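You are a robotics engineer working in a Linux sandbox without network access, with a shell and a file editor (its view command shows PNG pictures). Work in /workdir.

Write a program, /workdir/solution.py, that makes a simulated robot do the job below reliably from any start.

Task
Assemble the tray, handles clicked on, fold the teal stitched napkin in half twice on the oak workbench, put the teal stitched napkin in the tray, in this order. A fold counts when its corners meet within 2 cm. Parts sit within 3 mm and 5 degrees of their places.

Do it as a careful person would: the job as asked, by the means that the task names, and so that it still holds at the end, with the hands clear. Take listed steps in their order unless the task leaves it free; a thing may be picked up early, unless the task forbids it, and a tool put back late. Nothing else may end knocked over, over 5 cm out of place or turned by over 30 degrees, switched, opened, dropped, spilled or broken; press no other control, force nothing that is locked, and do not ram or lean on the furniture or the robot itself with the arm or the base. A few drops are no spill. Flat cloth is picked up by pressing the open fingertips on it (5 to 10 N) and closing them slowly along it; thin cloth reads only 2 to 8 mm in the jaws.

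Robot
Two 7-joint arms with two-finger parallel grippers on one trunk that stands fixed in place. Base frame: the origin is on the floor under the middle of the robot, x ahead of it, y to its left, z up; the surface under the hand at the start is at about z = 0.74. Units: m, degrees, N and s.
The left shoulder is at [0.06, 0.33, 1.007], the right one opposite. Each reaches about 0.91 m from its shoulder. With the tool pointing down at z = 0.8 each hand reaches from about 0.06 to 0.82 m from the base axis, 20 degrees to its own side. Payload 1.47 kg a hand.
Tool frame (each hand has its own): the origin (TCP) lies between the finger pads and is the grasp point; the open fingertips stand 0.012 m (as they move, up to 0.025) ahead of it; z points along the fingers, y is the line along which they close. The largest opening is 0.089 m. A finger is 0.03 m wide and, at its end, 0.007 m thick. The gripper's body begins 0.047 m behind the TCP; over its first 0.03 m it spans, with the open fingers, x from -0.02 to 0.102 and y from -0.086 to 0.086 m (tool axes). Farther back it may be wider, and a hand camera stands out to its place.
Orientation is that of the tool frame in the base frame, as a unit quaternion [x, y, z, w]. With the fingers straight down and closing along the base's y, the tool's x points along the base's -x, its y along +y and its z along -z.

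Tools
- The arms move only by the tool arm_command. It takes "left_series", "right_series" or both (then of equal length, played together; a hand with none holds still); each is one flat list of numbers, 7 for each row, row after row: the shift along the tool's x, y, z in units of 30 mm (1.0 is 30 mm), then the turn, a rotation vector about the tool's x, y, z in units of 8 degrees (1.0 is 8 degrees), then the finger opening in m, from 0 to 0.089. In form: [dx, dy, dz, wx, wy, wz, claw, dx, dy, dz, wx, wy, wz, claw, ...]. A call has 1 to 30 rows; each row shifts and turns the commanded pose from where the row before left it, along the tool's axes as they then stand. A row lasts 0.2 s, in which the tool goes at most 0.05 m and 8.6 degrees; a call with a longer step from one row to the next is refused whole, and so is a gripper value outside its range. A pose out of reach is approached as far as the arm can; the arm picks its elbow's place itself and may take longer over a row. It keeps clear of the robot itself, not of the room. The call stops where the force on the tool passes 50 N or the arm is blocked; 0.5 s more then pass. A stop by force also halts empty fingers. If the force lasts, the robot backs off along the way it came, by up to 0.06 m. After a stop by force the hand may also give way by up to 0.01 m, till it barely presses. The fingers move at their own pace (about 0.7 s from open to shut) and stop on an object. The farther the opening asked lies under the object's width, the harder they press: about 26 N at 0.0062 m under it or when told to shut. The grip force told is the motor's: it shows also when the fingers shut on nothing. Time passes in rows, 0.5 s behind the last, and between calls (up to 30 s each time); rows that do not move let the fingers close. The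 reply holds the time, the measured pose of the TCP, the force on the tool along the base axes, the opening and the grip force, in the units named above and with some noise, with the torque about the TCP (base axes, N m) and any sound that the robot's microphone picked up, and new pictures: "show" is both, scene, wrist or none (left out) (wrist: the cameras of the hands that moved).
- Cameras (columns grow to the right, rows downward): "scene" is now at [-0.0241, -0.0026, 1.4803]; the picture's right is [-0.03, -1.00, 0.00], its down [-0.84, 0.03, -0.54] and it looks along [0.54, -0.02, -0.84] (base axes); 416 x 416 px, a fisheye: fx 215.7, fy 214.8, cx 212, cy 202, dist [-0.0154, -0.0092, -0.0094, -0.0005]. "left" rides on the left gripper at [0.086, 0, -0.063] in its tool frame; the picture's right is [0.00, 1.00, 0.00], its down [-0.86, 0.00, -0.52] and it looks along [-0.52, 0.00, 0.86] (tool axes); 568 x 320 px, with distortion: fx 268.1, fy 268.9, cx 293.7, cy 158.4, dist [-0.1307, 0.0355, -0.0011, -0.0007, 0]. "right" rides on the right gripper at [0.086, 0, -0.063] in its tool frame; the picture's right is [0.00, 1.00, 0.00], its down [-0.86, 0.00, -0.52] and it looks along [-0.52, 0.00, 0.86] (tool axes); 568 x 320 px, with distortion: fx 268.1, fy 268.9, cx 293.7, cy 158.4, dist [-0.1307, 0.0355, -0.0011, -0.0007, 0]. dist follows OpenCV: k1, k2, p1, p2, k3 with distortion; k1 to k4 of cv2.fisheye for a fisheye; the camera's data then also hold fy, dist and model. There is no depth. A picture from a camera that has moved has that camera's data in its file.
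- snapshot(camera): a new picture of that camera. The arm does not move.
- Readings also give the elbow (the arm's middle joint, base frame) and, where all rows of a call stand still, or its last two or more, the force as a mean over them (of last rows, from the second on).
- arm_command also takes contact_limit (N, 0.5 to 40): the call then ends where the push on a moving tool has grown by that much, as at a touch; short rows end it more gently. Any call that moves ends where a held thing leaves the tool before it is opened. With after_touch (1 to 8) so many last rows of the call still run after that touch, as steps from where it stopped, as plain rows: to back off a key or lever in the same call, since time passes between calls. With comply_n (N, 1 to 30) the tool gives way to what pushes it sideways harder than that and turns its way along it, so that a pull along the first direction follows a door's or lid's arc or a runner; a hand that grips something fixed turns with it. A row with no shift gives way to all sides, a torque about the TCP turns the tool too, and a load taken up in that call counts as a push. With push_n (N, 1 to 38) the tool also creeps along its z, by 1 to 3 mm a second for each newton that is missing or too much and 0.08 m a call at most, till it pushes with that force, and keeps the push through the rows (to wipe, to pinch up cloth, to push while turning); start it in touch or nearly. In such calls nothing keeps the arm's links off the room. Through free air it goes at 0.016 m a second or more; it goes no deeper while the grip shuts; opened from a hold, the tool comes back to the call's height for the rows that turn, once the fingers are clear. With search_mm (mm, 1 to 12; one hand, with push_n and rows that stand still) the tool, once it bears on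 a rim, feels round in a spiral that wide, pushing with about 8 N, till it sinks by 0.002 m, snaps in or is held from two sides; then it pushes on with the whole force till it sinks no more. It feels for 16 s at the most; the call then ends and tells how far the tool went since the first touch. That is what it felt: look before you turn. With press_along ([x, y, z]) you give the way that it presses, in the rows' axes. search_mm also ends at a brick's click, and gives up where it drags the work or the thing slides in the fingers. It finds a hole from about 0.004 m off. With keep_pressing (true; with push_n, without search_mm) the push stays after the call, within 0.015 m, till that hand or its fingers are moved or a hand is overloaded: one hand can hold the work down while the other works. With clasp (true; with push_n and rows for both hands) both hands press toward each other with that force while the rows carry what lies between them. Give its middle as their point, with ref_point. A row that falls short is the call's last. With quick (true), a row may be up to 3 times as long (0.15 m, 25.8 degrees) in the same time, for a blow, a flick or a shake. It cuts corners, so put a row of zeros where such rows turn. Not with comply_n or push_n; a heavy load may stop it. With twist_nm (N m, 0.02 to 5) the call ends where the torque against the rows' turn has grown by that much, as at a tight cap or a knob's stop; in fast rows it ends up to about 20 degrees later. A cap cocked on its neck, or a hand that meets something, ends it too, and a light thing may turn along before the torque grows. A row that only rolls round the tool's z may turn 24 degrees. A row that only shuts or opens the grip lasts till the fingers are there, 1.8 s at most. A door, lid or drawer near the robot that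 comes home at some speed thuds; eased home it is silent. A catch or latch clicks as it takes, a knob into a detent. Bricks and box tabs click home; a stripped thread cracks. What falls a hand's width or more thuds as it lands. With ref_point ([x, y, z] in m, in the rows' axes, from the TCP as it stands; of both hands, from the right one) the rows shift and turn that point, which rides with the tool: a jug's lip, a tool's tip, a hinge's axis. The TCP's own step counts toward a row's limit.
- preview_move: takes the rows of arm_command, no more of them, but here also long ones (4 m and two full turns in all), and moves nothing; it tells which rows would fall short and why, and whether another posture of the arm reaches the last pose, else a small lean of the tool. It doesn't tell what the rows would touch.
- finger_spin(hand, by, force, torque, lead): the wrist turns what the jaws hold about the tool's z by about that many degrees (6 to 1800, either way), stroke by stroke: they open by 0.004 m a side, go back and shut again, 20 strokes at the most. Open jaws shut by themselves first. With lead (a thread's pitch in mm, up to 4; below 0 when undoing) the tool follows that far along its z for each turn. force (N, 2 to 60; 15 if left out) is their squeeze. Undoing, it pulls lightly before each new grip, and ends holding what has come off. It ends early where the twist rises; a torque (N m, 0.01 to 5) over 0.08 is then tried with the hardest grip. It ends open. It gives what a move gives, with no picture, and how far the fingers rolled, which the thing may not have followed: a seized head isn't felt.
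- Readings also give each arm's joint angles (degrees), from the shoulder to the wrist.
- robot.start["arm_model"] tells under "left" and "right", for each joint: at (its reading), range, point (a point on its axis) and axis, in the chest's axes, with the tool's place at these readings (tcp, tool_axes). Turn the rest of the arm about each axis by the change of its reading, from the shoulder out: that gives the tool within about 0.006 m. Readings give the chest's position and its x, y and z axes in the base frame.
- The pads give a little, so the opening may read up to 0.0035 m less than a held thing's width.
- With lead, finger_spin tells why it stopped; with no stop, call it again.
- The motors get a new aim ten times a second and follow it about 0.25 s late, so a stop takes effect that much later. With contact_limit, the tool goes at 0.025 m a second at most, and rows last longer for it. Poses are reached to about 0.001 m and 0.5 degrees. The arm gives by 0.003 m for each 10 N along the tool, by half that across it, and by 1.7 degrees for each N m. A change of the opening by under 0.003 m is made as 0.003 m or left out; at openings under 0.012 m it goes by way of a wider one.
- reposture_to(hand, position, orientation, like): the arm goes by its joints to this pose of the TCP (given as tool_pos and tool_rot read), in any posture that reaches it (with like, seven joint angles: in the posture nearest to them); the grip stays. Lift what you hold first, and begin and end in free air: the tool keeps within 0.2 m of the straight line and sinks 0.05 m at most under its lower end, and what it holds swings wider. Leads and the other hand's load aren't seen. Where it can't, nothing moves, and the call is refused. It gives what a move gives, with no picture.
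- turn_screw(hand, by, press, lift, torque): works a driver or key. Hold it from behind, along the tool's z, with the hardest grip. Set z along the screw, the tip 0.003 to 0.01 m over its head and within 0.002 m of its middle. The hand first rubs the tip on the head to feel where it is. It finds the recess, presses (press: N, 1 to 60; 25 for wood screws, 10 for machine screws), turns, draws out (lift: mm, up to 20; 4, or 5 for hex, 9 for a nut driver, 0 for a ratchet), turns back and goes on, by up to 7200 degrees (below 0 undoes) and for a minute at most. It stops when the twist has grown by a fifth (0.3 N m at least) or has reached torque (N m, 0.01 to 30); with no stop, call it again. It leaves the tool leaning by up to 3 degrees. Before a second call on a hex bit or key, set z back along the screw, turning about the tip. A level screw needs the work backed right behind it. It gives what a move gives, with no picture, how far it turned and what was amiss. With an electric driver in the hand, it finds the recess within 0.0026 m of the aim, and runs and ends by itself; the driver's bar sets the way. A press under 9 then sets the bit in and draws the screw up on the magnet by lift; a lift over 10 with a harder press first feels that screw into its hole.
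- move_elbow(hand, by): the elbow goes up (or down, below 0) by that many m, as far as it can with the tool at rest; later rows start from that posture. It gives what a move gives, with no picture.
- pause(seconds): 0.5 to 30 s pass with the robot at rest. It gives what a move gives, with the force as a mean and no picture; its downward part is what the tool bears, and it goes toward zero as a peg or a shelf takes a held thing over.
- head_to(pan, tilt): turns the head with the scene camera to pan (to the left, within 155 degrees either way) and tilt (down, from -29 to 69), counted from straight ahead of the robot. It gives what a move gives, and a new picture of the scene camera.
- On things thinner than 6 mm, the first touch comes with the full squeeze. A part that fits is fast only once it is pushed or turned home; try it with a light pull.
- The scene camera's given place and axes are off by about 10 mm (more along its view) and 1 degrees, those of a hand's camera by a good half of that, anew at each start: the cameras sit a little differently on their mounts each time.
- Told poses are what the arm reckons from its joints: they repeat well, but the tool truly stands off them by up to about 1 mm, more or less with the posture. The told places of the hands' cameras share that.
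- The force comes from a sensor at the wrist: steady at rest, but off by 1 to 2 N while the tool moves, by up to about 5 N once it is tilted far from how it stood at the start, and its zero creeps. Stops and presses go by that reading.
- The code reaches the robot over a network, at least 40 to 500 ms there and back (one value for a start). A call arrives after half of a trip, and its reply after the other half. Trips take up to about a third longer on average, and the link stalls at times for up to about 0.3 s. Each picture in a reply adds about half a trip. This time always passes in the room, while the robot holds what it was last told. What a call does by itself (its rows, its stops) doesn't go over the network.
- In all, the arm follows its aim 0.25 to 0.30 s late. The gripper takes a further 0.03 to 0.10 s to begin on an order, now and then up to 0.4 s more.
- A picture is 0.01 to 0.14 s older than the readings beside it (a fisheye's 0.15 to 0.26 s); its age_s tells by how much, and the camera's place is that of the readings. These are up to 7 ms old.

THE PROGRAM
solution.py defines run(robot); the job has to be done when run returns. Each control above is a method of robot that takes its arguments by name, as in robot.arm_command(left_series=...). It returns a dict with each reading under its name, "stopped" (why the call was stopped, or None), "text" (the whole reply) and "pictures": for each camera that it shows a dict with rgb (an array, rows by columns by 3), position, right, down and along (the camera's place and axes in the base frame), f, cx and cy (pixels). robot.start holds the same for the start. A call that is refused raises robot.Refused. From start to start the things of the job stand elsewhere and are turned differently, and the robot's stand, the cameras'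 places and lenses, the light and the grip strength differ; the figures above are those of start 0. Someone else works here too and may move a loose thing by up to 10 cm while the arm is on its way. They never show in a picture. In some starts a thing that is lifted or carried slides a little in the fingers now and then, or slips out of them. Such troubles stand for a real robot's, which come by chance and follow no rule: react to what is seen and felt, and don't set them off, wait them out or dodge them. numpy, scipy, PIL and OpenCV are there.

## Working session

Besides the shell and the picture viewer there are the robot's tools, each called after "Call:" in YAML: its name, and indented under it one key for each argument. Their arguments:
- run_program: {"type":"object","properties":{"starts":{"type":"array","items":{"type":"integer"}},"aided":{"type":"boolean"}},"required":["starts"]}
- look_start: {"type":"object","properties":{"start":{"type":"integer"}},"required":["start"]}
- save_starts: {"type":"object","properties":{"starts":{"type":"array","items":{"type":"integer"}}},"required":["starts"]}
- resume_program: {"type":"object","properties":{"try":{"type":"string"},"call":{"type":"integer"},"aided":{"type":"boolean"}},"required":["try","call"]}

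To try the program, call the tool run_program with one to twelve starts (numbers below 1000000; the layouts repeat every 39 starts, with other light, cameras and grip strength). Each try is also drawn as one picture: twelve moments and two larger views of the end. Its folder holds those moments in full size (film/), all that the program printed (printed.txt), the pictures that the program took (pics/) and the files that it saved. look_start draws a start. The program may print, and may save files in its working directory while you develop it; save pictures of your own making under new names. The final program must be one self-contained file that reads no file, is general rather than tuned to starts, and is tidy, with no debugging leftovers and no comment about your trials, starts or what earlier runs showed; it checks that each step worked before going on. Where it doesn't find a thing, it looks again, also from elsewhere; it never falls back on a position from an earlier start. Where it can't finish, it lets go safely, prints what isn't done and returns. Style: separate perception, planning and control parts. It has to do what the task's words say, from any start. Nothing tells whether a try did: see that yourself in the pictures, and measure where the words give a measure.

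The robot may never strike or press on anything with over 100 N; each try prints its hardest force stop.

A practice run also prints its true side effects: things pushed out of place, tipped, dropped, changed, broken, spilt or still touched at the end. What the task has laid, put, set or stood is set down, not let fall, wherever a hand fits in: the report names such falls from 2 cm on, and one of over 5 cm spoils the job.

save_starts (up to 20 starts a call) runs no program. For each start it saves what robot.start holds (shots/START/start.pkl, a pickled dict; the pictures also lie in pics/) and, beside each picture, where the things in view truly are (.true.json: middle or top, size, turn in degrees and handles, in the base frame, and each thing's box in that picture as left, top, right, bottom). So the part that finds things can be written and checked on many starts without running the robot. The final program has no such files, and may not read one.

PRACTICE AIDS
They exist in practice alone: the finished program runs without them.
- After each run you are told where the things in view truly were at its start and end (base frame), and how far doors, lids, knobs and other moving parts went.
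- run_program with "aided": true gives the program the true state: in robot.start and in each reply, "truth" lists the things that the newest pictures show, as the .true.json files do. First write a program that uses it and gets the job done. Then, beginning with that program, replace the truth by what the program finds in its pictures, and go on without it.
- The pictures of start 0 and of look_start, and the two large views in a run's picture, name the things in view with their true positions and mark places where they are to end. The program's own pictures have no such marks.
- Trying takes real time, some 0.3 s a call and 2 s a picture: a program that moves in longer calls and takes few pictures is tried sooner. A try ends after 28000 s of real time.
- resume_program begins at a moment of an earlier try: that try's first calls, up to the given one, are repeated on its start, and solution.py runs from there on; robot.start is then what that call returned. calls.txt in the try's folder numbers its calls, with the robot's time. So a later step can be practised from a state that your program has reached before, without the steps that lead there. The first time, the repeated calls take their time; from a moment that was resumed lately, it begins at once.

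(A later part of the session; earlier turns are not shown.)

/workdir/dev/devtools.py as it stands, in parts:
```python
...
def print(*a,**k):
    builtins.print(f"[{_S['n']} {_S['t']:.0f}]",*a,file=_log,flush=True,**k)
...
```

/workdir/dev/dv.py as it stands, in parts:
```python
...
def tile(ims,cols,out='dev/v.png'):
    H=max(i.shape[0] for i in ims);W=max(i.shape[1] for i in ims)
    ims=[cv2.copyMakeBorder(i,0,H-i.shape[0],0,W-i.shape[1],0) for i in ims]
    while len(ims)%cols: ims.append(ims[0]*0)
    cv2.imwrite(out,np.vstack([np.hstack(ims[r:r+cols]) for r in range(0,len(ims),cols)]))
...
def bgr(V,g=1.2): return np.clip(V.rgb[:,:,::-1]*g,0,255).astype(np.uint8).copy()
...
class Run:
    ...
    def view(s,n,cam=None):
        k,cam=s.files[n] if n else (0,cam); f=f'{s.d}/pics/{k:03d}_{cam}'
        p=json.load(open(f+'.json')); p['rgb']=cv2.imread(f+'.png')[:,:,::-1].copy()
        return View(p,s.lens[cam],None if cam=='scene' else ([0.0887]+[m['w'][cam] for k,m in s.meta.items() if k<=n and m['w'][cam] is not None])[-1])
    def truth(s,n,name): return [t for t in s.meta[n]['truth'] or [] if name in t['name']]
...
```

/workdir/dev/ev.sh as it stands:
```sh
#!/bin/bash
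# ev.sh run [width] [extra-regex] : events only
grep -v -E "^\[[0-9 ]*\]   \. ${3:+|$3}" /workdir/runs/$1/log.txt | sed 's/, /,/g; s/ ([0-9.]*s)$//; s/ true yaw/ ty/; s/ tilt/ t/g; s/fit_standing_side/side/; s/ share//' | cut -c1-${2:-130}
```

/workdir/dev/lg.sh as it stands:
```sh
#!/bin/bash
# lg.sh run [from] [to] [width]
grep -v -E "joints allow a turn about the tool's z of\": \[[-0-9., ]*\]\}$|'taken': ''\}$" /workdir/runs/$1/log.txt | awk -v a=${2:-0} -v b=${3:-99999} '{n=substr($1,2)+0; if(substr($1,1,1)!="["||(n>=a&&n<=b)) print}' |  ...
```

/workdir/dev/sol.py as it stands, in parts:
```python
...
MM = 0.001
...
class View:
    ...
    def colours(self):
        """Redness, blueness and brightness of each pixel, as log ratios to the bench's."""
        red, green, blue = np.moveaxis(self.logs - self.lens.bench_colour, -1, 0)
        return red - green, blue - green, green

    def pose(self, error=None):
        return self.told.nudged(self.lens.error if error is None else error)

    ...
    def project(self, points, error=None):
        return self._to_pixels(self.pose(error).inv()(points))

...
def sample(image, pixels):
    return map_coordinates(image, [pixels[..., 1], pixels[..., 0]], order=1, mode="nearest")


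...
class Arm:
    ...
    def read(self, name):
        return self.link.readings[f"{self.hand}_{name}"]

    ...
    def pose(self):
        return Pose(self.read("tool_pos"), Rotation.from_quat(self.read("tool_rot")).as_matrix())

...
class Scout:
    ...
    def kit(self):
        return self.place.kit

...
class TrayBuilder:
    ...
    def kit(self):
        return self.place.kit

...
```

View /workdir/runs/057_start17/film.png

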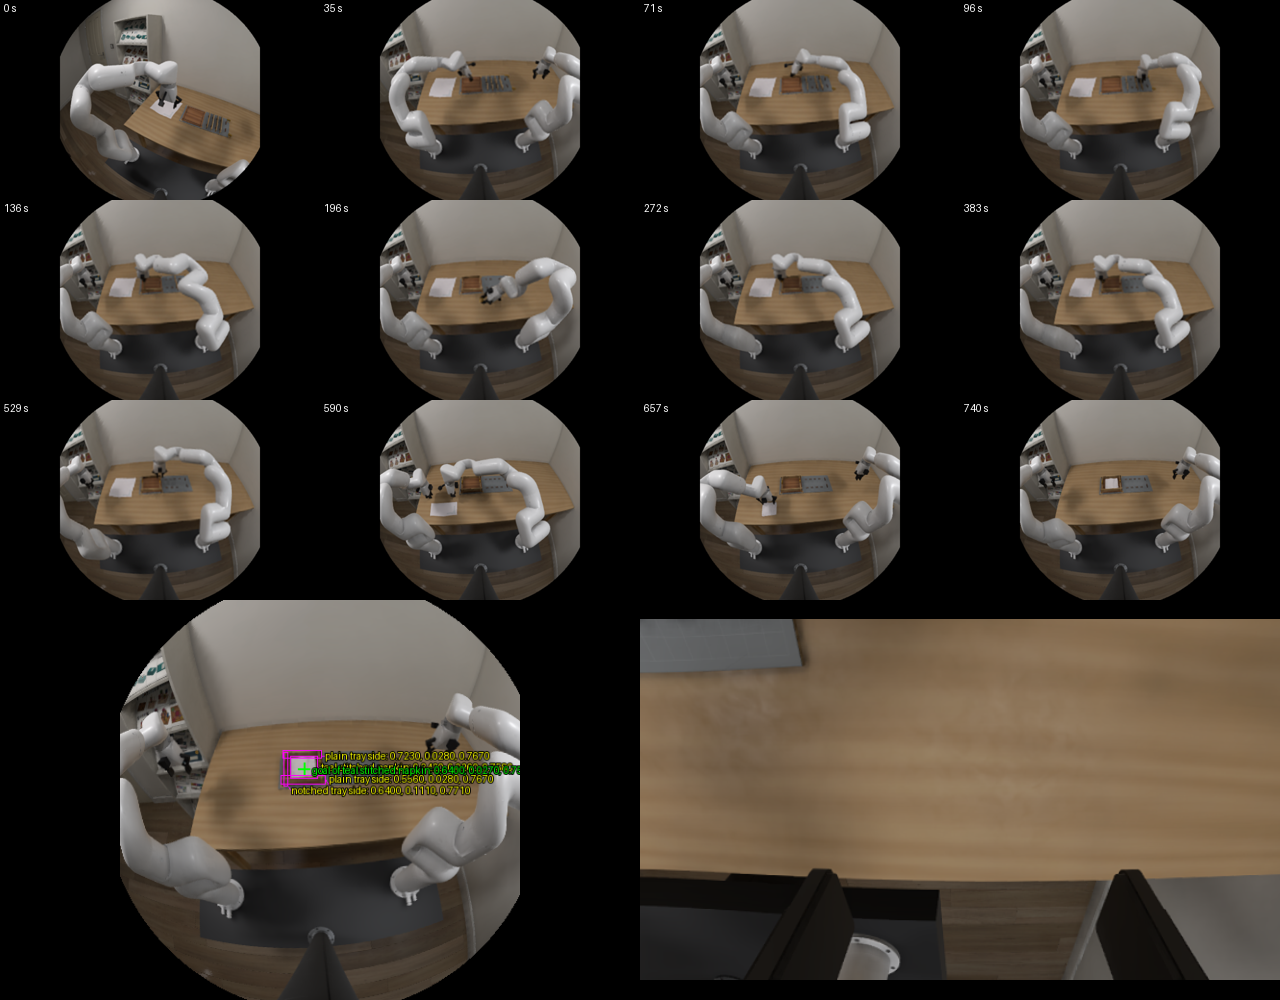

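```bash
cd /workdir && for s in 1 12 17 22 24 9; do dev/ev.sh 057_start$s 150 | tail -7 | grep -v -E "END|Stopped"|tail -4; echo; done
```

```text
[338 628] < fit_tray 0.90 d [-0.0,0.1,-0.0] -0.05 err [0.6,2.4,-0.3] ty -90.0 t 0
[342 632] < fit_tray 0.92 d [-0.1,0.1,0.1] -0.07 err [0.5,2.4,-0.1] ty -90.0 t 0
[342 632] < find_handle [589.6,63.9,796.2] yaw 179.3 t 176.2 err [0.7,0.8,-13.8] ty 180.0 t 2
[342 632] < is_home False handle [-0.9,0.5,22.4] yaw 179.4 t 176.3

[341 623] < fit_tray 0.88 d [-0.1,0.1,-0.0] 0.07 err [-0.6,-1.4,0.4] ty -90.0 t 0
[345 628] < fit_tray 0.85 d [-0.2,-0.1,-0.2] 0.05 err [-0.8,-1.5,0.3] ty -90.0 t 0
[345 628] < find_handle [690.2,-208.0,797.7] yaw 178.7 t 170.2 err [-2.9,-0.2,-12.0] ty 180.0 t 0
[345 628] < is_home False handle [1.9,0.4,23.4] yaw 178.6 t 170.2

[411 729] < is_home True handle [-0.0,0.3,1.6] yaw 179.6 t 0.7
[415 735] < fit_tray 0.85 d [0.2,-0.5,-0.1] 0.06 err [-0.7,-0.6,0.0] ty -90.0 t 0
[415 735] < find_handle [639.4,-56.8,776.8] yaw 179.8 t 3.5 err [0.1,0.0,2.7] ty 180.0 t 1
[415 735] < is_home False handle [0.0,-0.2,2.7] yaw 179.7 t 3.5

[392 745] < fit_tray 0.89 d [-0.2,0.0,0.1] 0.03 err [1.0,-0.5,-0.1] ty -90.0 t 0
[396 750] < fit_tray 0.84 d [-0.2,-0.0,-0.1] 0.01 err [0.7,-0.5,-0.2] ty -90.0 t 0
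[396 750] < find_handle [590.7,-257.6,796.5] yaw 0.6 t 174.7 err [-1.0,-0.7,-13.4] ty 0.0 t 0
[396 750] < is_home False handle [1.0,-0.1,22.7] yaw 0.6 t 174.6

[332 640] < fit_tray 0.89 d [0.1,0.2,0.0] -0.01 err [-0.2,-0.6,-0.1] ty -90.0 t 0
[336 645] < fit_tray 0.86 d [-0.1,-0.6,-0.2] 0.01 err [-0.2,-1.2,-0.2] ty -90.0 t 0
[336 645] < find_handle [684.1,-58.4,798.1] yaw 2.3 t 158.5 err [0.7,-0.8,-10.6] ty 180.0 t 0
[336 645] < is_home False handle [-4.7,0.8,24.3] yaw 2.3 t 158.5

[434 802] < is_home True handle [-0.3,0.4,0.7] yaw -0.3 t 2.2
[438 808] < fit_tray 0.85 d [0.4,-0.6,0.0] -0.35 err [0.3,-0.4,-0.0] ty -90.0 t 0
[438 808] < find_handle [643.4,-107.7,796.4] yaw 179.6 t 173.9 err [1.3,0.4,-13.5] ty 180.0 t 0
[438 808] < is_home False handle [-0.3,-0.3,22.5] yaw 180.0 t 173.9
```

```bash
cd /workdir && dev/ev.sh 057_start35 150 "calibrate|fit_handle" | awk '{n=substr($1,2)+0; if(n>15&&n<=241) print}' | head -120
```

```text
[26 48] < find_handle [711.3,-407.8,753.7] yaw -125.7 t 102.4 err [0.0,-0.4,-0.2] ty -126.0 t 97
[30 54] < find_handle [621.4,-121.6,758.3] yaw 35.1 t 107.2 err [-0.9,1.0,-2.0] ty 35.0 t 105
[30 54] < survey None
[30 54] < plan_loose_grasp True w 44.0 op 64.0 tip [-0.2,-3.2,2.8] z [-0.1  -0.95  0.3 ] roll 105
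[34 59] < find_handle [621.5,-121.4,758.3] yaw -145.2 t 107.4 err [-0.8,1.1,-2.1] ty 35.0 t 105
[34 59] < plan_loose_grasp True w 44.0 op 64.0 tip [0.0,3.3,-7.7] z [0.   0.99 0.1 ] roll 112
[37 70] < plan_spot [420.0,-60.0,739.4]
[48 90] < plan_spot [420.0,-60.0,739.4]
[57 108] < side 1.00 [637.8,-215.0,745.4] yaw 0.2 t 0.0 err [-0.2,1.0,-0.6] ty 0.0 t 0
[57 108] < is_home False plain side [-190.8,83.9,-4.0] yaw -90.0 t 0.0
[57 108] < plan_fitting plain side tip [-0.0,0.0,16.3] lean 16 t 0 spare 24 roll -13 71 goal [721.3,-30.8,789.3]
[62 118] < fit_tray 0.97 d [0.2,0.2,-0.3] 0.19 err [0.5,0.0,-0.9] ty -90.0 t 0
[65 123] < sound -0.8
[66 124] > lower [0.5,-0.3,10.4] rot [-0.06 -0.08 -0.12]
[68 127] < lower off [0.8,0.3,-0.1]
[74 133] < fit_tray 0.99 d [0.6,-0.0,-0.0] 0.14 err [1.1,-0.0,-0.9] ty -90.0 t 0
[74 133] < side 1.00 [722.1,-21.8,749.1] yaw 90.1 t 0.0 err [0.1,0.2,-0.9] ty 90.0 t 0
[74 133] < is_home False plain side [2.0,-0.0,-0.0] yaw -0.0 t 0.0
[74 133] < plan_fitting plain side tip [-0.0,0.0,16.3] lean 16 t 0 spare 23 roll 71 71 goal [722.1,-30.6,789.0]
[79 140] < fit_tray 1.00 d [-0.5,0.2,-0.1] 0.19 err [0.5,0.2,-1.0] ty -90.0 t 0
[82 144] < sound -0.0
[84 147] > lower [0.4,0.5,9.7] rot [-0.25  0.33 -0.07]
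[86 150] < lower off [1.1,0.4,-0.1]
[92 156] < fit_tray 1.00 d [0.5,-0.1,-0.1] 0.20 err [1.0,0.1,-1.1] ty -90.0 t 0
[92 156] < side 1.00 [722.0,-23.4,748.9] yaw 90.2 t 0.0 err [-0.0,0.6,-1.1] ty 90.0 t 0
[92 156] < is_home True plain side [0.2,0.0,-0.0] yaw -0.0 t 0.0
[96 162] < side 0.99 [637.7,-306.6,744.9] yaw 0.1 t 0.0 err [-0.3,0.4,-1.1] ty 0.0 t 0
[96 162] < is_home False plain side [282.7,80.7,-4.0] yaw 89.9 t 0.0
[96 162] < plan_fitting plain side tip [0.0,0.0,12.2] lean 0 t 0 spare 141 roll -2 59 goal [556.0,-24.2,785.6]
[101 171] < fit_tray 0.98 d [-0.9,0.9,0.2] 0.27 err [0.1,1.1,-0.9] ty -90.0 t 0
[104 176] < sound 4.7
[105 177] > lower [0.3,0.1,9.9] rot [-0.18  0.36  0.06]
[107 180] < lower off [0.8,1.0,0.0]
[113 186] < fit_tray 0.88 d [1.2,-0.1,0.2] 0.23 err [1.3,0.9,-0.7] ty -90.0 t 0
[113 186] < side 0.97 [555.5,-20.6,749.3] yaw 90.3 t 0.0 err [0.5,0.4,-0.7] ty 90.0 t 0
[113 186] < is_home False plain side [-2.8,-0.7,0.1] yaw -179.9 t 0.0
[113 186] < plan_fitting plain side tip [0.0,0.0,12.2] lean 0 t 0 spare 141 roll 58 58 goal [556.2,-23.4,785.9]
[120 197] < fit_tray 0.81 d [-2.3,0.1,0.1] 0.18 err [0.0,1.1,-0.6] ty -90.0 t 0
[123 202] < sound -0.6
[126 206] > lower [-0.5,0.6,9.8] rot [ 0.01  0.04 -0.1 ]
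[128 209] < lower off [0.3,0.6,-0.2]
[134 214] < fit_tray 0.91 d [-8.8,-0.4,0.1] 0.10 err [-8.8,0.7,-0.5] ty -90.0 t 0
[134 214] < side 1.00 [554.3,-23.1,749.5] yaw 90.2 t 0.0 err [0.3,0.9,-0.5] ty 90.0 t 0
[134 214] < is_home False plain side [-0.4,9.1,0.0] yaw -179.9 t 0.0
[134 214] < plan_fitting plain side tip [0.0,0.0,12.2] lean 0 t 0 spare 150 roll 58 58 goal [545.2,-23.5,786.1]
[139 222] < fit_tray 0.83 d [8.7,0.5,-0.0] 0.13 err [-0.1,1.2,-0.5] ty -90.0 t 0
[142 226] < sound -0.6
[143 228] > lower [-0.4,0.0,9.9] rot [ 0.34 -0.12  0.03]
[145 231] < lower off [0.7,0.6,-0.2]
[151 237] < fit_tray 0.84 d [-9.0,-0.3,0.1] 0.06 err [-9.1,0.8,-0.5] ty -90.0 t 0
[151 237] < side 0.97 [554.2,-22.4,749.5] yaw 90.0 t 0.0 err [0.2,0.6,-0.5] ty 90.0 t 0
[151 237] < is_home False plain side [-0.9,9.4,0.0] yaw 180.0 t 0.0
[151 237] < plan_fitting plain side tip [0.0,0.0,12.2] lean 0 t 0 spare 150 roll 58 58 goal [544.8,-23.3,786.2]
[156 244] < fit_tray 0.82 d [9.0,0.4,-0.0] 0.20 err [-0.1,1.2,-0.5] ty -90.0 t 0
[159 249] < sound 0.0
[160 250] > lower [0.4,0.1,10.0] rot [ 0.01 -0.2  -0.04]
[162 253] < lower off [0.7,1.0,0.1]
[168 259] < fit_tray 0.91 d [-9.2,-0.3,0.1] 0.08 err [-9.3,0.9,-0.4] ty -90.0 t 0
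[168 259] < side 0.98 [554.6,-21.9,749.6] yaw 90.1 t 0.0 err [0.6,1.1,-0.4] ty 90.0 t 0
[168 259] < is_home False plain side [-1.3,9.9,0.0] yaw -180.0 t 0.0
[168 259] < plan_fitting plain side tip [0.0,0.0,12.2] lean 0 t 0 spare 150 roll 58 58 goal [544.7,-23.2,786.2]
[173 266] < fit_tray 0.83 d [9.0,0.3,0.0] 0.14 err [-0.3,1.2,-0.4] ty -90.0 t 0
[176 271] < sound -0.1
[178 273] > lower [-0.4,0.5,9.5] rot [ 0.26 -0.28 -0.14]
[180 276] < lower off [0.2,0.9,0.0]
[182 279] Mishap: a plain side did not stay in its place.
[186 283] < fit_tray 0.92 d [0.0,-0.4,-0.1] 0.16 err [-0.2,0.7,-0.4] ty -90.0 t 0
[186 283] < side 0.95 [711.0,-22.2,749.6] yaw 90.2 t 0.0 err [-5.0,1.8,-0.4] ty 90.0 t 18
[186 283] < is_home False plain side [0.9,8.7,-0.1] yaw 0.0 t 0.0
[186 283] < plan_fitting plain side tip [-0.0,0.0,16.3] lean 16 t 0 spare 25 roll 71 71 goal [719.7,-29.8,789.5]
[191 290] < fit_tray 1.00 d [-7.3,-1.4,-0.1] 0.88 err [0.4,0.3,-0.5] ty -89.0 t 0
[194 294] < sound -0.4
[195 296] > lower [0.3,-0.3,9.8] rot [ 0.1   0.01 -0.07]
[197 299] < lower off [1.0,-0.2,-0.0]
[203 304] < fit_tray 0.97 d [0.0,0.0,-0.0] 0.93 err [0.4,0.3,-0.6] ty -89.0 t 0
[203 304] < side 0.97 [713.0,-24.9,749.4] yaw 90.8 t 0.0 err [-0.0,0.1,-0.6] ty 91.0 t 0
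[203 304] < is_home True plain side [-1.6,-0.5,-0.1] yaw -0.1 t 0.0
[207 308] < fit_tray 0.95 d [0.6,0.6,0.2] 0.90 err [1.1,0.9,-0.4] ty -89.0 t 0
[207 308] < side 0.96 [536.8,-24.0,749.6] yaw 90.9 t 0.0 err [-5.2,1.0,-0.4] ty 91.0 t 18
[207 308] < is_home False plain side [-1.5,-10.3,0.1] yaw -180.0 t 0.1
[207 308] < plan_fitting plain side tip [0.0,0.0,12.2] lean 0 t 0 spare 150 roll 58 59 goal [547.0,-25.4,786.2]
[211 314] Mishap: a plain side slipped out of the fingers.
[215 318] < fit_tray 0.78 d [-7.8,-0.7,-0.1] 1.75 err [1.2,0.2,-0.4] ty -88.0 t 0
[215 318] < side 0.99 [704.5,-23.5,749.6] yaw 91.7 t 0.0 err [0.5,0.5,-0.4] ty 92.0 t 0
[215 318] < is_home True plain side [-1.2,0.7,-0.1] yaw -0.0 t 0.1
[219 321] < fit_tray 0.89 d [-1.1,0.5,0.3] 1.69 err [0.1,0.7,-0.2] ty -88.0 t 0
[219 321] < side 0.52 [553.7,-12.4,748.7] yaw 91.0 t 2.0 err [-20.3,12.0,8.7] ty 90.0 t 90
[223 328] < fit_tray 0.90 d [-0.1,-0.0,0.1] 1.70 err [0.0,0.7,-0.1] ty -88.0 t 0
[229 334] < find_side score 0.48 [557.0,-4.1,759.0] yaw 90.6 t 90.4 err [-0.0,21.1,1.9] ty 90.0 t 90
[235 340] < find_side score 0.50 [556.8,-24.2,758.8] yaw 90.7 t 90.6 err [-0.2,1.0,1.6] ty 90.0 t 90
[235 340] < is_home False plain side [-1.9,18.9,9.0] yaw 179.0 t 90.7
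[235 340] < plan_fitting None
[235 340] < plan_loose_grasp True w 34.0 op 54.0 tip [-0.0,-1.8,17.0] z [-0. -1.  0.] roll -120
[240 351] Mishap: the fingers missed a plain side.
```

```bash
cd /workdir && python3 - <<'E'
import json
for m in map(json.loads,open('runs/057_start35/meta.jsonl')):
    if m['truth'] and 70<m['n']<222:
        print(m['n'],[(round(t['centre'][0]*1000),round(t['centre'][1]*1000),round(t['centre'][2]*1000),t['tilt']) for t in m['truth'] if 'plain' in t['name'] or t['name']=='napkin tray'])
E
dev/lg.sh 057_start35 96 121 150 | grep -v "<"
```

```text
72 [(722, -22, 767, 0), (638, -307, 763, 0), (638, -24, 750, 0)]
74 [(722, -22, 767, 0), (638, -307, 763, 0), (638, -24, 750, 0)]
79 [(701, -24, 797, 0), (638, -307, 763, 0), (638, -24, 750, 0)]
90 [(722, -24, 767, 0), (638, -307, 763, 0), (638, -24, 750, 0)]
92 [(722, -24, 767, 0), (638, -307, 763, 0), (638, -24, 750, 0)]
94 [(722, -24, 767, 0), (638, -307, 763, 0), (638, -24, 750, 0)]
96 [(722, -24, 767, 0), (638, -307, 763, 0), (638, -24, 750, 0)]
101 [(722, -24, 767, 0), (575, -23, 793, 0), (638, -24, 750, 0)]
111 [(722, -24, 767, 0), (555, -21, 767, 0), (638, -24, 750, 0)]
113 [(722, -24, 767, 0), (555, -21, 767, 0), (638, -24, 750, 0)]
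120 [(717, -24, 767, 18), (576, -25, 797, 0), (637, -24, 750, 0)]
132 [(717, -24, 767, 18), (554, -24, 767, 0), (637, -24, 750, 0)]
134 [(717, -24, 767, 18), (554, -24, 767, 0), (637, -24, 750, 0)]
139 [(716, -24, 767, 18), (564, -24, 797, 0), (637, -24, 750, 0)]
149 [(716, -24, 767, 18), (554, -23, 767, 0), (637, -24, 750, 0)]
151 [(716, -24, 767, 18), (554, -23, 767, 0), (637, -24, 750, 0)]
156 [(716, -24, 767, 18), (564, -24, 797, 0), (637, -24, 750, 0)]
166 [(716, -24, 767, 18), (554, -23, 767, 0), (637, -24, 750, 0)]
168 [(716, -24, 767, 18), (554, -23, 767, 0), (637, -24, 750, 0)]
173 [(716, -24, 767, 18), (564, -24, 797, 0), (637, -24, 750, 0)]
184 [(716, -24, 767, 18), (553, -23, 767, 0), (637, -24, 750, 0)]
186 [(716, -24, 767, 18), (553, -23, 767, 0), (637, -24, 750, 0)]
191 [(697, -24, 795, 0), (541, -25, 767, 18), (629, -25, 750, 0)]
201 [(713, -25, 767, 0), (542, -25, 767, 18), (629, -25, 750, 0)]
203 [(713, -25, 767, 0), (542, -25, 767, 18), (629, -25, 750, 0)]
205 [(713, -25, 767, 0), (542, -25, 767, 18), (629, -25, 750, 0)]
207 [(713, -25, 767, 0), (542, -25, 767, 18), (629, -25, 750, 0)]
213 [(704, -24, 767, 0), (574, -25, 757, 90), (621, -25, 750, 0)]
215 [(704, -24, 767, 0), (574, -25, 757, 90), (621, -25, 750, 0)]
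217 [(704, -24, 767, 0), (574, -25, 757, 90), (621, -25, 750, 0)]
219 [(704, -24, 767, 0), (574, -25, 757, 90), (621, -25, 750, 0)]
221 [(704, -24, 767, 0), (574, -25, 757, 90), (621, -25, 750, 0)]
[97 164] . r[637.6,-307.2,816.0] F[-0.1,0.2,0.3] w26.4 J[-16,33,21,100,-14,50,12] 
[98 166] .{'contact_limit': 6} r[637.3,-305.5,781.9] F[-0.3,0.3,0.2] w26.4 J[-14,36,19,102,-16,45,13] 
[99 167] . r[637.4,-306.2,782.0] F[-0.2,-0.4,0.3] w6.1 J[-14,36,19,102,-16,45,13] 
[100 171] . r[575.3,-23.9,816.4] F[-0.3,0.0,0.0] w6.1 J[0,42,39,93,-30,56,-42] 
[102 173] . r[575.5,-23.8,816.6] F[-0.1,0.0,0.1] w6.1 J[0,41,39,94,-29,55,-42] 
[103 175] .{'contact_limit': 3} r[575.3,-23.7,794.3] F[-0.4,0.2,1.0] w6.1 J[0,43,37,95,-31,52,-41] stopped in row 9 (right hand): the force on the too
[104 176] . r[575.3,-23.7,801.8] F[-0.1,0.1,-0.1] w6.1 J[0,42,38,95,-30,53,-41] 
[105 177] . r[555.4,-23.5,800.2] F[-0.1,0.2,0.1] w6.1 J[0,40,38,98,-30,52,-40] 
[105 177] > lower [0.3,0.1,9.9] rot [-0.18  0.36  0.06]
[106 179] .{'contact_limit': 5} r[555.8,-22.7,790.4] F[0.1,0.2,0.8] w6.1 J[0,41,38,99,-30,51,-40] stopped in row 5 (right hand): the force on the tool
[107 180] .{'push_n': 8} r[555.9,-22.6,790.3] F[-3.1,-1.7,9.2] w6.1 J[0,41,38,99,-31,51,-40] 
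[108 182] . r[555.7,-22.8,790.3] F[-0.2,0.1,0.3] w26.0 J[0,41,38,99,-30,51,-40] 
[109 183] . r[555.2,-23.5,840.7] F[0.2,0.0,0.1] w26.0 J[-1,36,40,98,-27,57,-42] 
[110 184] . r[613.0,-62.9,904.2] F[-0.1,0.3,0.4] w88.7 J[-21,37,51,96,-11,51,-62] 
[112 186] . r[499.4,-63.1,903.2] F[0.0,0.2,0.4] w88.7 J[-39,18,68,123,2,41,-66] 
[114 188] . r[498.7,-62.9,940.3] F[-0.1,0.7,0.3] w26.4 J[-45,13,73,121,8,46,-68] 
[115 190]   . repos {'hand': 'right','position': [0.4987,-0.06290000000000001,0.94]} r[498.6,-63.3,940.6] F[-0.1,0.3,0.3] w26.4 J[32,10,-1,110,0,61,0]
[116 192] . r[555.4,-19.5,820.0] F[-0.3,0.4,0.4] w26.4 J[26,32,8,99,-5,50,-55] 
[117 194] .{'contact_limit': 6} r[555.0,-21.0,785.6] F[-0.1,0.1,0.4] w26.4 J[26,35,7,100,-6,46,-55] 
[118 196] . r[555.0,-21.2,785.3] F[-0.2,0.2,0.4] w6.1 J[26,35,7,100,-6,45,-54] 
[119 197] . r[576.5,-24.3,815.4] F[-0.2,0.2,0.1] w6.1 J[24,35,7,94,-6,51,-56] 
[121 198] . r[573.8,-23.3,815.4] F[-0.2,0.3,0.2] w6.1 J[25,34,8,95,-6,51,-56] 
```

```bash
cd /workdir && for d in runs/057_start* runs/038_start*; do echo "${d##*/}: $(grep -E "is_home.* side|< lower|< sound|slide_in" $d/log.txt | sed -E 's/^\[[0-9 ]*\] < //; s/ \([0-9.]*s\)//; s/is_home (True|False) (p|n)[a-z]* side/\1\2/; s/ yaw.*//; s/, /,/g; s/lower off \[[^,]*,[^,]*,([^]]*)\]/L\1/; s/slide_in (T|F).*/s\1/; s/sound /S/; s/True/+/; s/False/-/' | grep -v -E "\[-?[0-9]{3}|,-?[0-9]{2,3}\.[0-9],-4" | tr '\n' ' ' | cut -c1-330)"; done
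```

```text
057_start1: S-0.1 L-0.0 +p [1.4,-0.2,-0.0] S-0.1 L-0.2 +p [-0.3,-0.5,0.0] S-1.0 sT L-0.1 +n [-0.6,-0.7,0.0] S-0.1 sT L-0.2 +n [0.5,-0.1,-0.0] S0.7 sT L1.1 S0.2 sT L1.3 
057_start12: S0.5 L-0.0 +p [1.1,0.1,-0.0] S0.4 L-0.2 +p [-1.7,-0.5,0.0] S0.3 L-0.1 +n [-0.3,-0.4,0.0] S-0.6 L-0.3 +n [-0.1,0.4,-0.0] S0.6 L0.9 S0.3 sT L1.0 
057_start17: S0.5 L-0.3 +p [0.0,-0.0,-0.0] S4.8 L-0.1 +p [0.9,-0.2,0.0] S-0.2 L-0.3 +n [-0.9,-0.3,-0.0] S0.3 L-0.3 +n [0.9,-0.1,-0.0] S0.8 sT sF L7.8 sT sF L10.0 sT sF L7.7 sT sF L7.6 sF L9.9 S0.6 sT L1.7 S0.8 L1.0 
057_start22: S-0.2 sT L-0.0 +p [0.3,0.4,-0.0] S4.4 L-0.4 +p [0.9,0.1,0.0] S13.5 L-1.6 +n [-0.6,-1.0,-0.0] S-0.1 L-0.2 +n [0.6,-0.1,-0.0] S-0.0 L1.1 S-0.0 L1.1 
057_start24: S2.1 L0.0 +p [-1.4,-0.3,-0.0] S0.1 L-0.2 +p [0.3,-0.2,-0.0] S-0.7 L-0.0 +n [-0.6,-0.1,-0.0] S-0.0 L-0.4 +n [0.7,0.0,0.0] S2.5 sT L1.1 S0.3 sT L0.9 
057_start26: S3.8 L-0.4 +p [1.3,-0.1,-0.0] S3.8 L-0.3 +p [-1.1,-0.5,0.0] S-0.7 L-0.1 +n [-0.7,-0.9,0.0] -n [0.6,166.6,0.1] -n [0.6,166.4,0.1] -n [0.7,166.5,0.1] -n [0.6,166.3,0.2] -n [0.5,166.5,0.2] 
057_start3: S0.0 L-0.4 +p [0.3,-0.1,-0.0] S-0.8 L-0.2 +p [-1.0,-0.2,0.0] S-0.2 L-0.3 +n [-0.7,-0.5,-0.0] S0.1 sT L-0.4 +n [0.5,-0.2,-0.0] S0.1 sT L1.3 S0.2 sT L1.4 
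057_start30: S-0.1 sT L-0.3 +p [-0.3,-0.3,-0.0] S-0.2 sT L0.0 +p [0.7,-0.9,0.0] S0.1 sF L15.4 sF L14.9 sF L12.8 L26.2 sF L7.5 -n [1.4,0.4,8.3] S-1.2 sF L10.3 sF L16.9 sF L15.5 sF L15.8 L29.9 sF L17.4 L32.4 sF L15.5 L32.6 sF L16.1 L-1.1 +n [-0.0,-0.1,0.0] S0.5 L-0.5 +n [0.6,0.1,-0.0] S0.1 L1.1 S0.1 L1.0 
057_start35: S-0.8 L-0.1 -p [2.0,-0.0,-0.0] S-0.0 L-0.1 +p [0.2,0.0,-0.0] S4.7 L0.0 -p [-2.8,-0.7,0.1] S-0.6 L-0.2 -p [-0.4,9.1,0.0] S-0.6 L-0.2 -p [-0.9,9.4,0.0] S0.0 L0.1 -p [-1.3,9.9,0.0] S-0.1 L0.0 -p [0.9,8.7,-0.1] S-0.4 L-0.0 +p [-1.6,-0.5,-0.1] -p [-1.5,-10.3,0.1] +p [-1.2,0.7,-0.1] -p [-1.9,18.9,9.0] -p [-2.0,0.5,-0.1] S-0.1 L-0.0 +p
057_start9: S0.3 L-0.0 +p [1.9,-0.4,-0.0] S0.1 L0.0 +p [-1.6,-0.7,0.0] S0.4 sT L-0.1 +n [0.2,0.2,-0.0] S0.2 sF L16.5 sT sF L13.5 sF L16.8 sF L16.7 sF L16.6 L33.8 sF L16.8 sT sT L0.5 +n [-0.5,-0.0,-0.0] S0.4 sT L1.3 S0.4 sT L0.8 
038_start0: S-0.0 L-0.0 +p [1.8,0.0,-0.0] S-0.4 L0.0 +p [-1.0,-0.8,0.0] S-0.3 sT L-0.1 +n [-0.3,-0.1,-0.0] S-0.3 L16.4 L15.1 L-0.3 +n [-0.1,-0.1,-0.0] S2.5 L1.3 S1.0 sT sT L1.0 
038_start1: S2.4 L-0.1 +p [0.8,-0.2,-0.0] S1.3 sT L0.1 -p [-2.1,-0.9,0.0] S-0.3 L-0.2 +p [-0.4,-0.5,0.1] S0.2 L9.2 L22.0 L9.0 -n [-0.4,-1.6,4.0] S4.9 sT L-0.9 +n [-0.4,-1.3,0.0] S0.3 sT L-0.3 +n [0.8,0.7,-0.0] 
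038_start2: S-0.1 sT L-0.2 +p [1.1,0.1,-0.0] S-0.6 L-0.5 -p [-2.1,0.2,0.0] S-1.2 sT L0.0 +p [-1.5,-0.5,0.0] S-0.0 L-0.2 +n [-0.9,-0.7,0.0] S-0.1 L-0.2 +n [0.8,0.3,-0.0] S-0.1 sT L1.3 S0.5 sT sT L1.0 
038_start26: S-1.8 L-0.0 +p [-0.2,-0.2,-0.0] S-0.2 L-0.6 +p [-1.7,-0.3,0.0] S-0.9 L0.0 +n [-0.8,-0.9,0.0] S-0.7 L0.1 +n [0.7,0.2,-0.0] 
038_start29: S-0.6 L-0.1 -p [-2.2,-0.4,-0.0] S-0.5 sT L-0.2 +p [0.3,0.2,-0.0] S-0.8 sT L0.0 +p [0.4,0.8,-0.0] S0.3 L0.0 +n [-0.8,0.4,0.0] S-0.6 L0.1 +n [0.7,0.3,-0.0] S0.3 sT L1.0 S0.4 sT L1.0 
038_start30: 
038_start7: S-0.4 L-0.2 -p [2.4,-0.0,-0.0] S0.3 L0.1 +p [-0.3,-0.1,-0.0] S0.4 L-0.1 -p [-2.8,0.1,-0.0] S0.7 L-0.4 +p [-0.4,-0.4,-0.0] -n [-0.8,228.2,-3.9] S-0.4 L0.1 +n [-0.9,-0.2,-0.0] -n [0.2,-154.0,-3.9] S0.1 L-0.3 +n [0.8,-0.0,0.0] S-0.1 L1.2 S-0.1 L1.0 
038_start9: S-0.5 L0.1 +p [1.4,-0.5,-0.0] S0.3 L-0.2 -p [-2.7,-0.4,0.0] S-0.0 L-0.3 +p [-1.3,-0.6,-0.0] S0.2 sT L-0.2 +n [-0.1,0.5,-0.0] -n [-0.5,-153.7,-3.9] S0.4 L16.9 L13.6 L13.6 L16.6 L13.9 L16.4 L13.7 L16.9 L16.8 L16.8 L16.8 S0.2 L16.5 L16.4 L13.4 L16.9 L13.5 L32.9 L13.6 L17.0 L16.7 L16.9 L16.9 S0.0 L0.3 +n [-0.1,0.1,0.0] S0.5 sT L1.3 
```

```bash
cd /workdir && dev/lg.sh 057_start26 94 126 170 | cut -c1-160; python3 - <<'E'
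exec(open('/workdir/dev/dv.py').read())
r=Run('057_start26'); print(r.pics[-22:])
tile([bgr(r.view(n)) for n in (119,121)],2)
print(r.truth(121,'notched'))
r=Run('057_start35'); print(r.truth(235,'plain'))
E
dev/lg.sh 057_start35 235 241
```

```text
[94 185] . r[648.7,-268.0,900.8] F[-1.2,0.2,0.0] w88.8 J[8,16,-1,116,-4,29,10] 
[96 188] . r[649.1,-154.2,900.1] F[-1.2,0.2,0.2] w88.8 J[19,20,-1,109,-11,32,26] 
[97 188] < fit_standing_side share 0.96 [688.1,-211.1,745.9] yaw 0.1 tilt 0.0 err [0.1,-0.1,-0.1] true yaw 0.0 tilt 0 (0.1s)
[97 188] < is_home False notched side [-1.4,-154.0,-4.1] yaw 0.1 tilt 0.0 (0.0s)
[97 188] < plan_fitting notched side tip [0.0,0.0,12.2] lean 0 tilt 0 spare 38 roll -11 -23 goal [689.4,-57.1,786.6] (0.1s)
[98 190] . r[688.0,-211.3,817.6] F[-0.2,-0.2,-0.1] w25.6 J[9,42,2,82,-2,56,12] 
[99 192] .{'contact_limit': 6} r[687.8,-211.2,782.6] F[-0.3,-0.2,0.0] w25.6 J[9,45,2,83,-2,52,11] 
[100 194] . r[687.7,-211.6,782.2] F[-0.3,-1.0,-0.2] w6.0 J[9,45,2,83,-2,52,11] 
[101 196] . r[688.9,-36.2,847.2] F[-0.5,-0.3,-0.1] w0.0 J[23,55,4,55,-3,71,26] stopped in row 8 (right hand): the held thing left the tool; the commanded pose i
[101 196] Mishap: a notched side slipped out of the fingers.
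[102 198] . r[648.2,-93.3,892.4] F[-1.2,0.1,-0.2] w88.8 J[26,24,-2,104,-13,34,33] 
[104 200] . r[648.5,20.4,892.8] F[-1.2,0.1,0.1] w88.8 J[35,34,-2,87,-15,42,43] 
[105 200] < fit_tray share 0.82 d [-0.4,-0.0,-0.2] -0.02 err [0.0,-0.2,-0.2] true yaw -90.0 tilt 0 (0.1s)
[105 200] < fit_standing_side share 0.35 [706.1,-50.9,719.4] yaw 0.0 tilt 0.3 err [20.0,45.1,-15.6] true yaw -1.0 tilt 79 (1.3s)
[106 205] . r[679.0,-60.0,920.6] F[-1.1,0.3,0.5] w88.8 J[12,27,12,98,-5,30,-3] 
[108 208] . r[608.9,61.0,920.6] F[-1.1,0.2,0.3] w88.8 J[28,26,10,99,-12,30,15] 
[109 208] < fit_tray share 0.85 d [0.0,0.1,-0.0] 0.01 err [0.1,-0.1,-0.3] true yaw -90.0 tilt 0 (0.1s)
[110 211] . r[660.0,-157.3,1000.3] F[-1.0,0.4,0.3] w88.8 J[4,10,11,112,7,28,-15] 
[112 214] . r[576.8,18.8,999.9] F[-0.9,0.7,0.3] w88.8 J[22,10,14,112,-15,28,20] 
[114 217] . r[702.3,-30.3,1010.8] F[-0.6,0.1,0.1] w88.8 J[20,44,12,50,-9,76,4] 
[115 217] < find_side score 0.41 [677.2,86.8,782.9] yaw -179.7 tilt 162.6 err [-15.1,-17.3,-8.1] true yaw 0.0 tilt 0 (0.5s)
[116 220] . r[658.8,-7.7,936.8] F[-1.0,0.6,0.8] w88.8 J[12,25,17,102,-7,23,-3] 
[118 223] . r[577.4,112.6,937.2] F[-1.0,0.5,0.5] w88.8 J[32,25,10,102,-17,24,19] 
[120 225] . r[658.3,80.1,949.3] F[-0.7,0.0,0.3] w88.8 J[27,43,13,63,-10,59,5] 
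[121 225] < find_side score 0.32 [671.3,95.2,743.1] yaw 179.5 tilt 4.0 err [-18.2,-13.4,-7.0] true yaw 0.0 tilt 0 (0.5s)
[122 229] . r[630.4,40.5,897.9] F[-1.1,0.4,0.2] w88.8 J[36,34,0,87,-17,44,47] 
[124 231] . r[631.9,154.6,898.1] F[-1.1,0.2,0.3] w88.8 J[44,53,0,55,-16,59,52] 
[125 231] < fit_tray share 0.90 d [0.0,0.4,0.2] -0.12 err [0.1,0.4,-0.0] true yaw -90.0 tilt 0 (0.1s)
[125 231] < fit_standing_side share 0.95 [689.8,110.0,750.0] yaw 180.0 tilt 0.0 err [-0.2,-0.0,-0.0] true yaw 0.0 tilt 0 (1.4s)
[125 231] < is_home False notched side [0.6,166.6,0.1] yaw -179.9 tilt 0.0 (0.0s)
[125 231] < plan_fitting None (0.1s)
[125 231] < plan_loose_grasp None (4.2s)
[125 231] Mishap: there is no room to get at a notched side.
[126 240] . r[649.2,53.3,903.3] F[-1.2,0.4,0.1] w88.8 J[36,38,0,79,-16,47,45] 
[(95, 'right'), (97, 'right'), (103, 'right'), (105, 'right'), (107, 'right'), (109, 'right'), (111, 'right'), (113, 'right'), (115, 'right'), (117, 'right'), (119, 'right'), (121, 'right'), (123, 'right'), (125, 'right'), (127, 'right'), (129, 'right'), (131, 'right'), (133, 'right'), (135, 'right'), (137, 'right'), (139, 'right'), (141, 'right')]
[{'name': 'notched tray side', 'centre': [0.69, 0.11, 0.771], 'size': [0.196, 0.006, 0.042], 'yaw': 0.0, 'tilt': 0, 'foot_top_z': [0.75, 0.792]}, {'name': 'notched tray side', 'centre': [0.686, -0.096, 0.756], 'size': [0.196, 0.006, 0.042], 'yaw': -1.0, 'tilt': 79, 'foot_top_z': [0.749, 0.763]}]
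[{'name': 'plain tray side', 'centre': [0.704, -0.024, 0.767], 'size': [0.196, 0.006, 0.034], 'yaw': 92.0, 'tilt': 0, 'foot_top_z': [0.75, 0.784]}, {'name': 'plain tray side', 'centre': [0.574, -0.025, 0.757], 'size': [0.196, 0.006, 0.034], 'yaw': 90.0, 'tilt': 90, 'foot_top_z': [0.754, 0.76]}]
[235 340] < find_side score 0.50 [556.8,-24.2,758.8] yaw 90.7 tilt 90.6 err [-0.2,1.0,1.6] true yaw 90.0 tilt 90 (0.5s)
[235 340] < is_home False plain side [-1.9,18.9,9.0] yaw 179.0 tilt 90.7 (0.0s)
[235 340] < plan_fitting None (0.0s)
[235 340] < plan_loose_grasp True w 34.0 op 54.0 tip [-0.0,-1.8,17.0] z [-0. -1.  0.] roll -120 (0.9s)
[236 346] . r[575.3,-24.7,816.1] F[-0.3,0.1,0.2] w54.0 J[15,36,19,94,-13,52,128] 
[237 348] .{'contact_limit': 6} r[575.1,-23.9,781.6] F[-0.2,0.2,0.1] w54.0 J[16,39,17,95,-14,49,129] 
[238 349] . r[574.7,-22.9,783.8] F[-0.7,-0.1,3.9] w0.0 J[16,39,17,95,-14,49,129] 
[239 350] . r[574.1,-23.7,781.9] F[-0.1,0.4,1.5] w53.6 J[16,39,17,95,-14,49,129] 
[240 351] . r[574.2,-25.5,814.4] F[-0.1,-0.1,-0.9] w53.6 J[16,36,18,94,-13,52,128] 
[240 351] Mishap: the fingers missed a plain side.
[241 358] . r[746.7,-66.7,911.2] F[0.0,0.2,0.3] w88.7 J[-12,62,57,58,-31,63,-64] 
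```

```bash
cd /workdir && python3 - <<'E'
exec(open('/workdir/dev/dv.py').read())
r=Run('057_start26')
tile([bgr(r.view(n),1.5) for n in (111,113,115,103)],2)
E
```

```text
(no output)
```

View /workdir/dev/v.png

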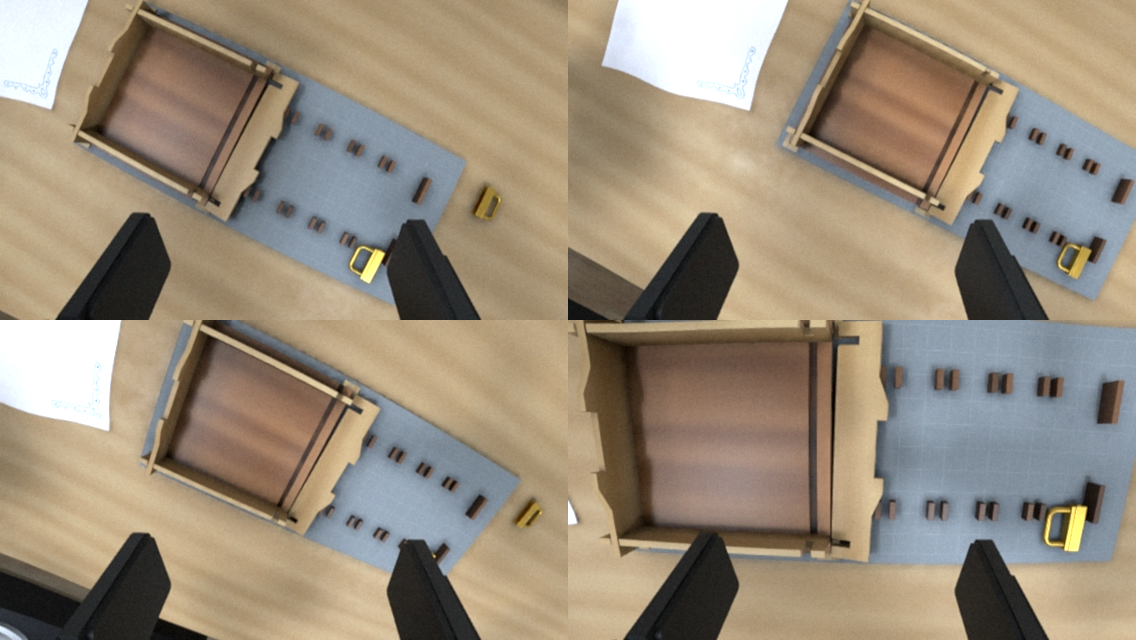

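```bash
cd /workdir && grep -l "find_side" runs/0[3-5]*/log.txt | tr '\n' ' '; python3 - <<'E'
exec(open('/workdir/dev/dv.py').read())
for name,n in (('057_start26',111),('057_start35',225),('057_start1',None),('057_start30',None),('057_start9',None),('057_start22',None),('057_start12',None),('057_start3',None),('057_start17',None),('057_start24',None)):
    r=Run(name); n=n or [k for k,c in r.pics if c=='right'][3]; V=r.view(n); red,blue,light=V.colours()
    def at(P):
        px=V.project(r.kit.pose(np.array(P)*MM)); return np.round([np.median(sample(c,px)) for c in (red,blue,light)],2)
    g=lambda x,y,z:[(a,b,z) for a in x for b in y]
    s='base %s board %s'%(at(g((-50,0,50),(-60,-30,0),14)),at(g((-90,-20,20,90),(-170,-215,-260,-310),6)))
    if n==111: s+=' side %s'%at(g((-50,0,50),(-125,-115),19))
    elif n==225: pass
    else: s+=' top %s'%at(g((-60,-30,0,30,60),(-191,-283),40))
    print(name,s)
E
```

```text
runs/057_start26/log.txt runs/057_start35/log.txt 057_start26 base [ 0.08  0.11 -0.25] board [-0.22  0.31  0.01] side [ 0.01  0.   -0.01]
057_start35 base [ 0.14 -0.   -0.28] board [-0.21  0.31 -0.16]
057_start1 base [ 0.08  0.09 -0.35] board [-0.21  0.3  -0.24] top [-0.04  0.03  0.24]
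057_start30 base [ 0.09  0.11 -0.34] board [-0.21  0.3  -0.29] top [-0.04  0.02  0.22]
057_start9 base [ 0.09  0.09 -0.22] board [-0.21  0.3  -0.11] top [-0.04  0.02  0.36]
057_start22 base [ 0.08  0.11 -0.25] board [-0.21  0.3  -0.29] top [-0.05  0.03  0.29]
057_start12 base [ 0.09  0.1  -0.44] board [-0.21  0.31 -0.3 ] top [-0.04  0.03  0.19]
057_start3 base [ 0.08  0.1  -0.37] board [-0.21  0.3  -0.38] top [-0.03  0.01  0.13]
057_start17 base [ 0.07  0.11 -0.23] board [-0.22  0.32 -0.3 ] top [-0.05  0.03  0.25]
057_start24 base [ 0.11  0.06 -0.42] board [-0.2   0.29 -0.27] top [-0.02  0.02  0.18]
```

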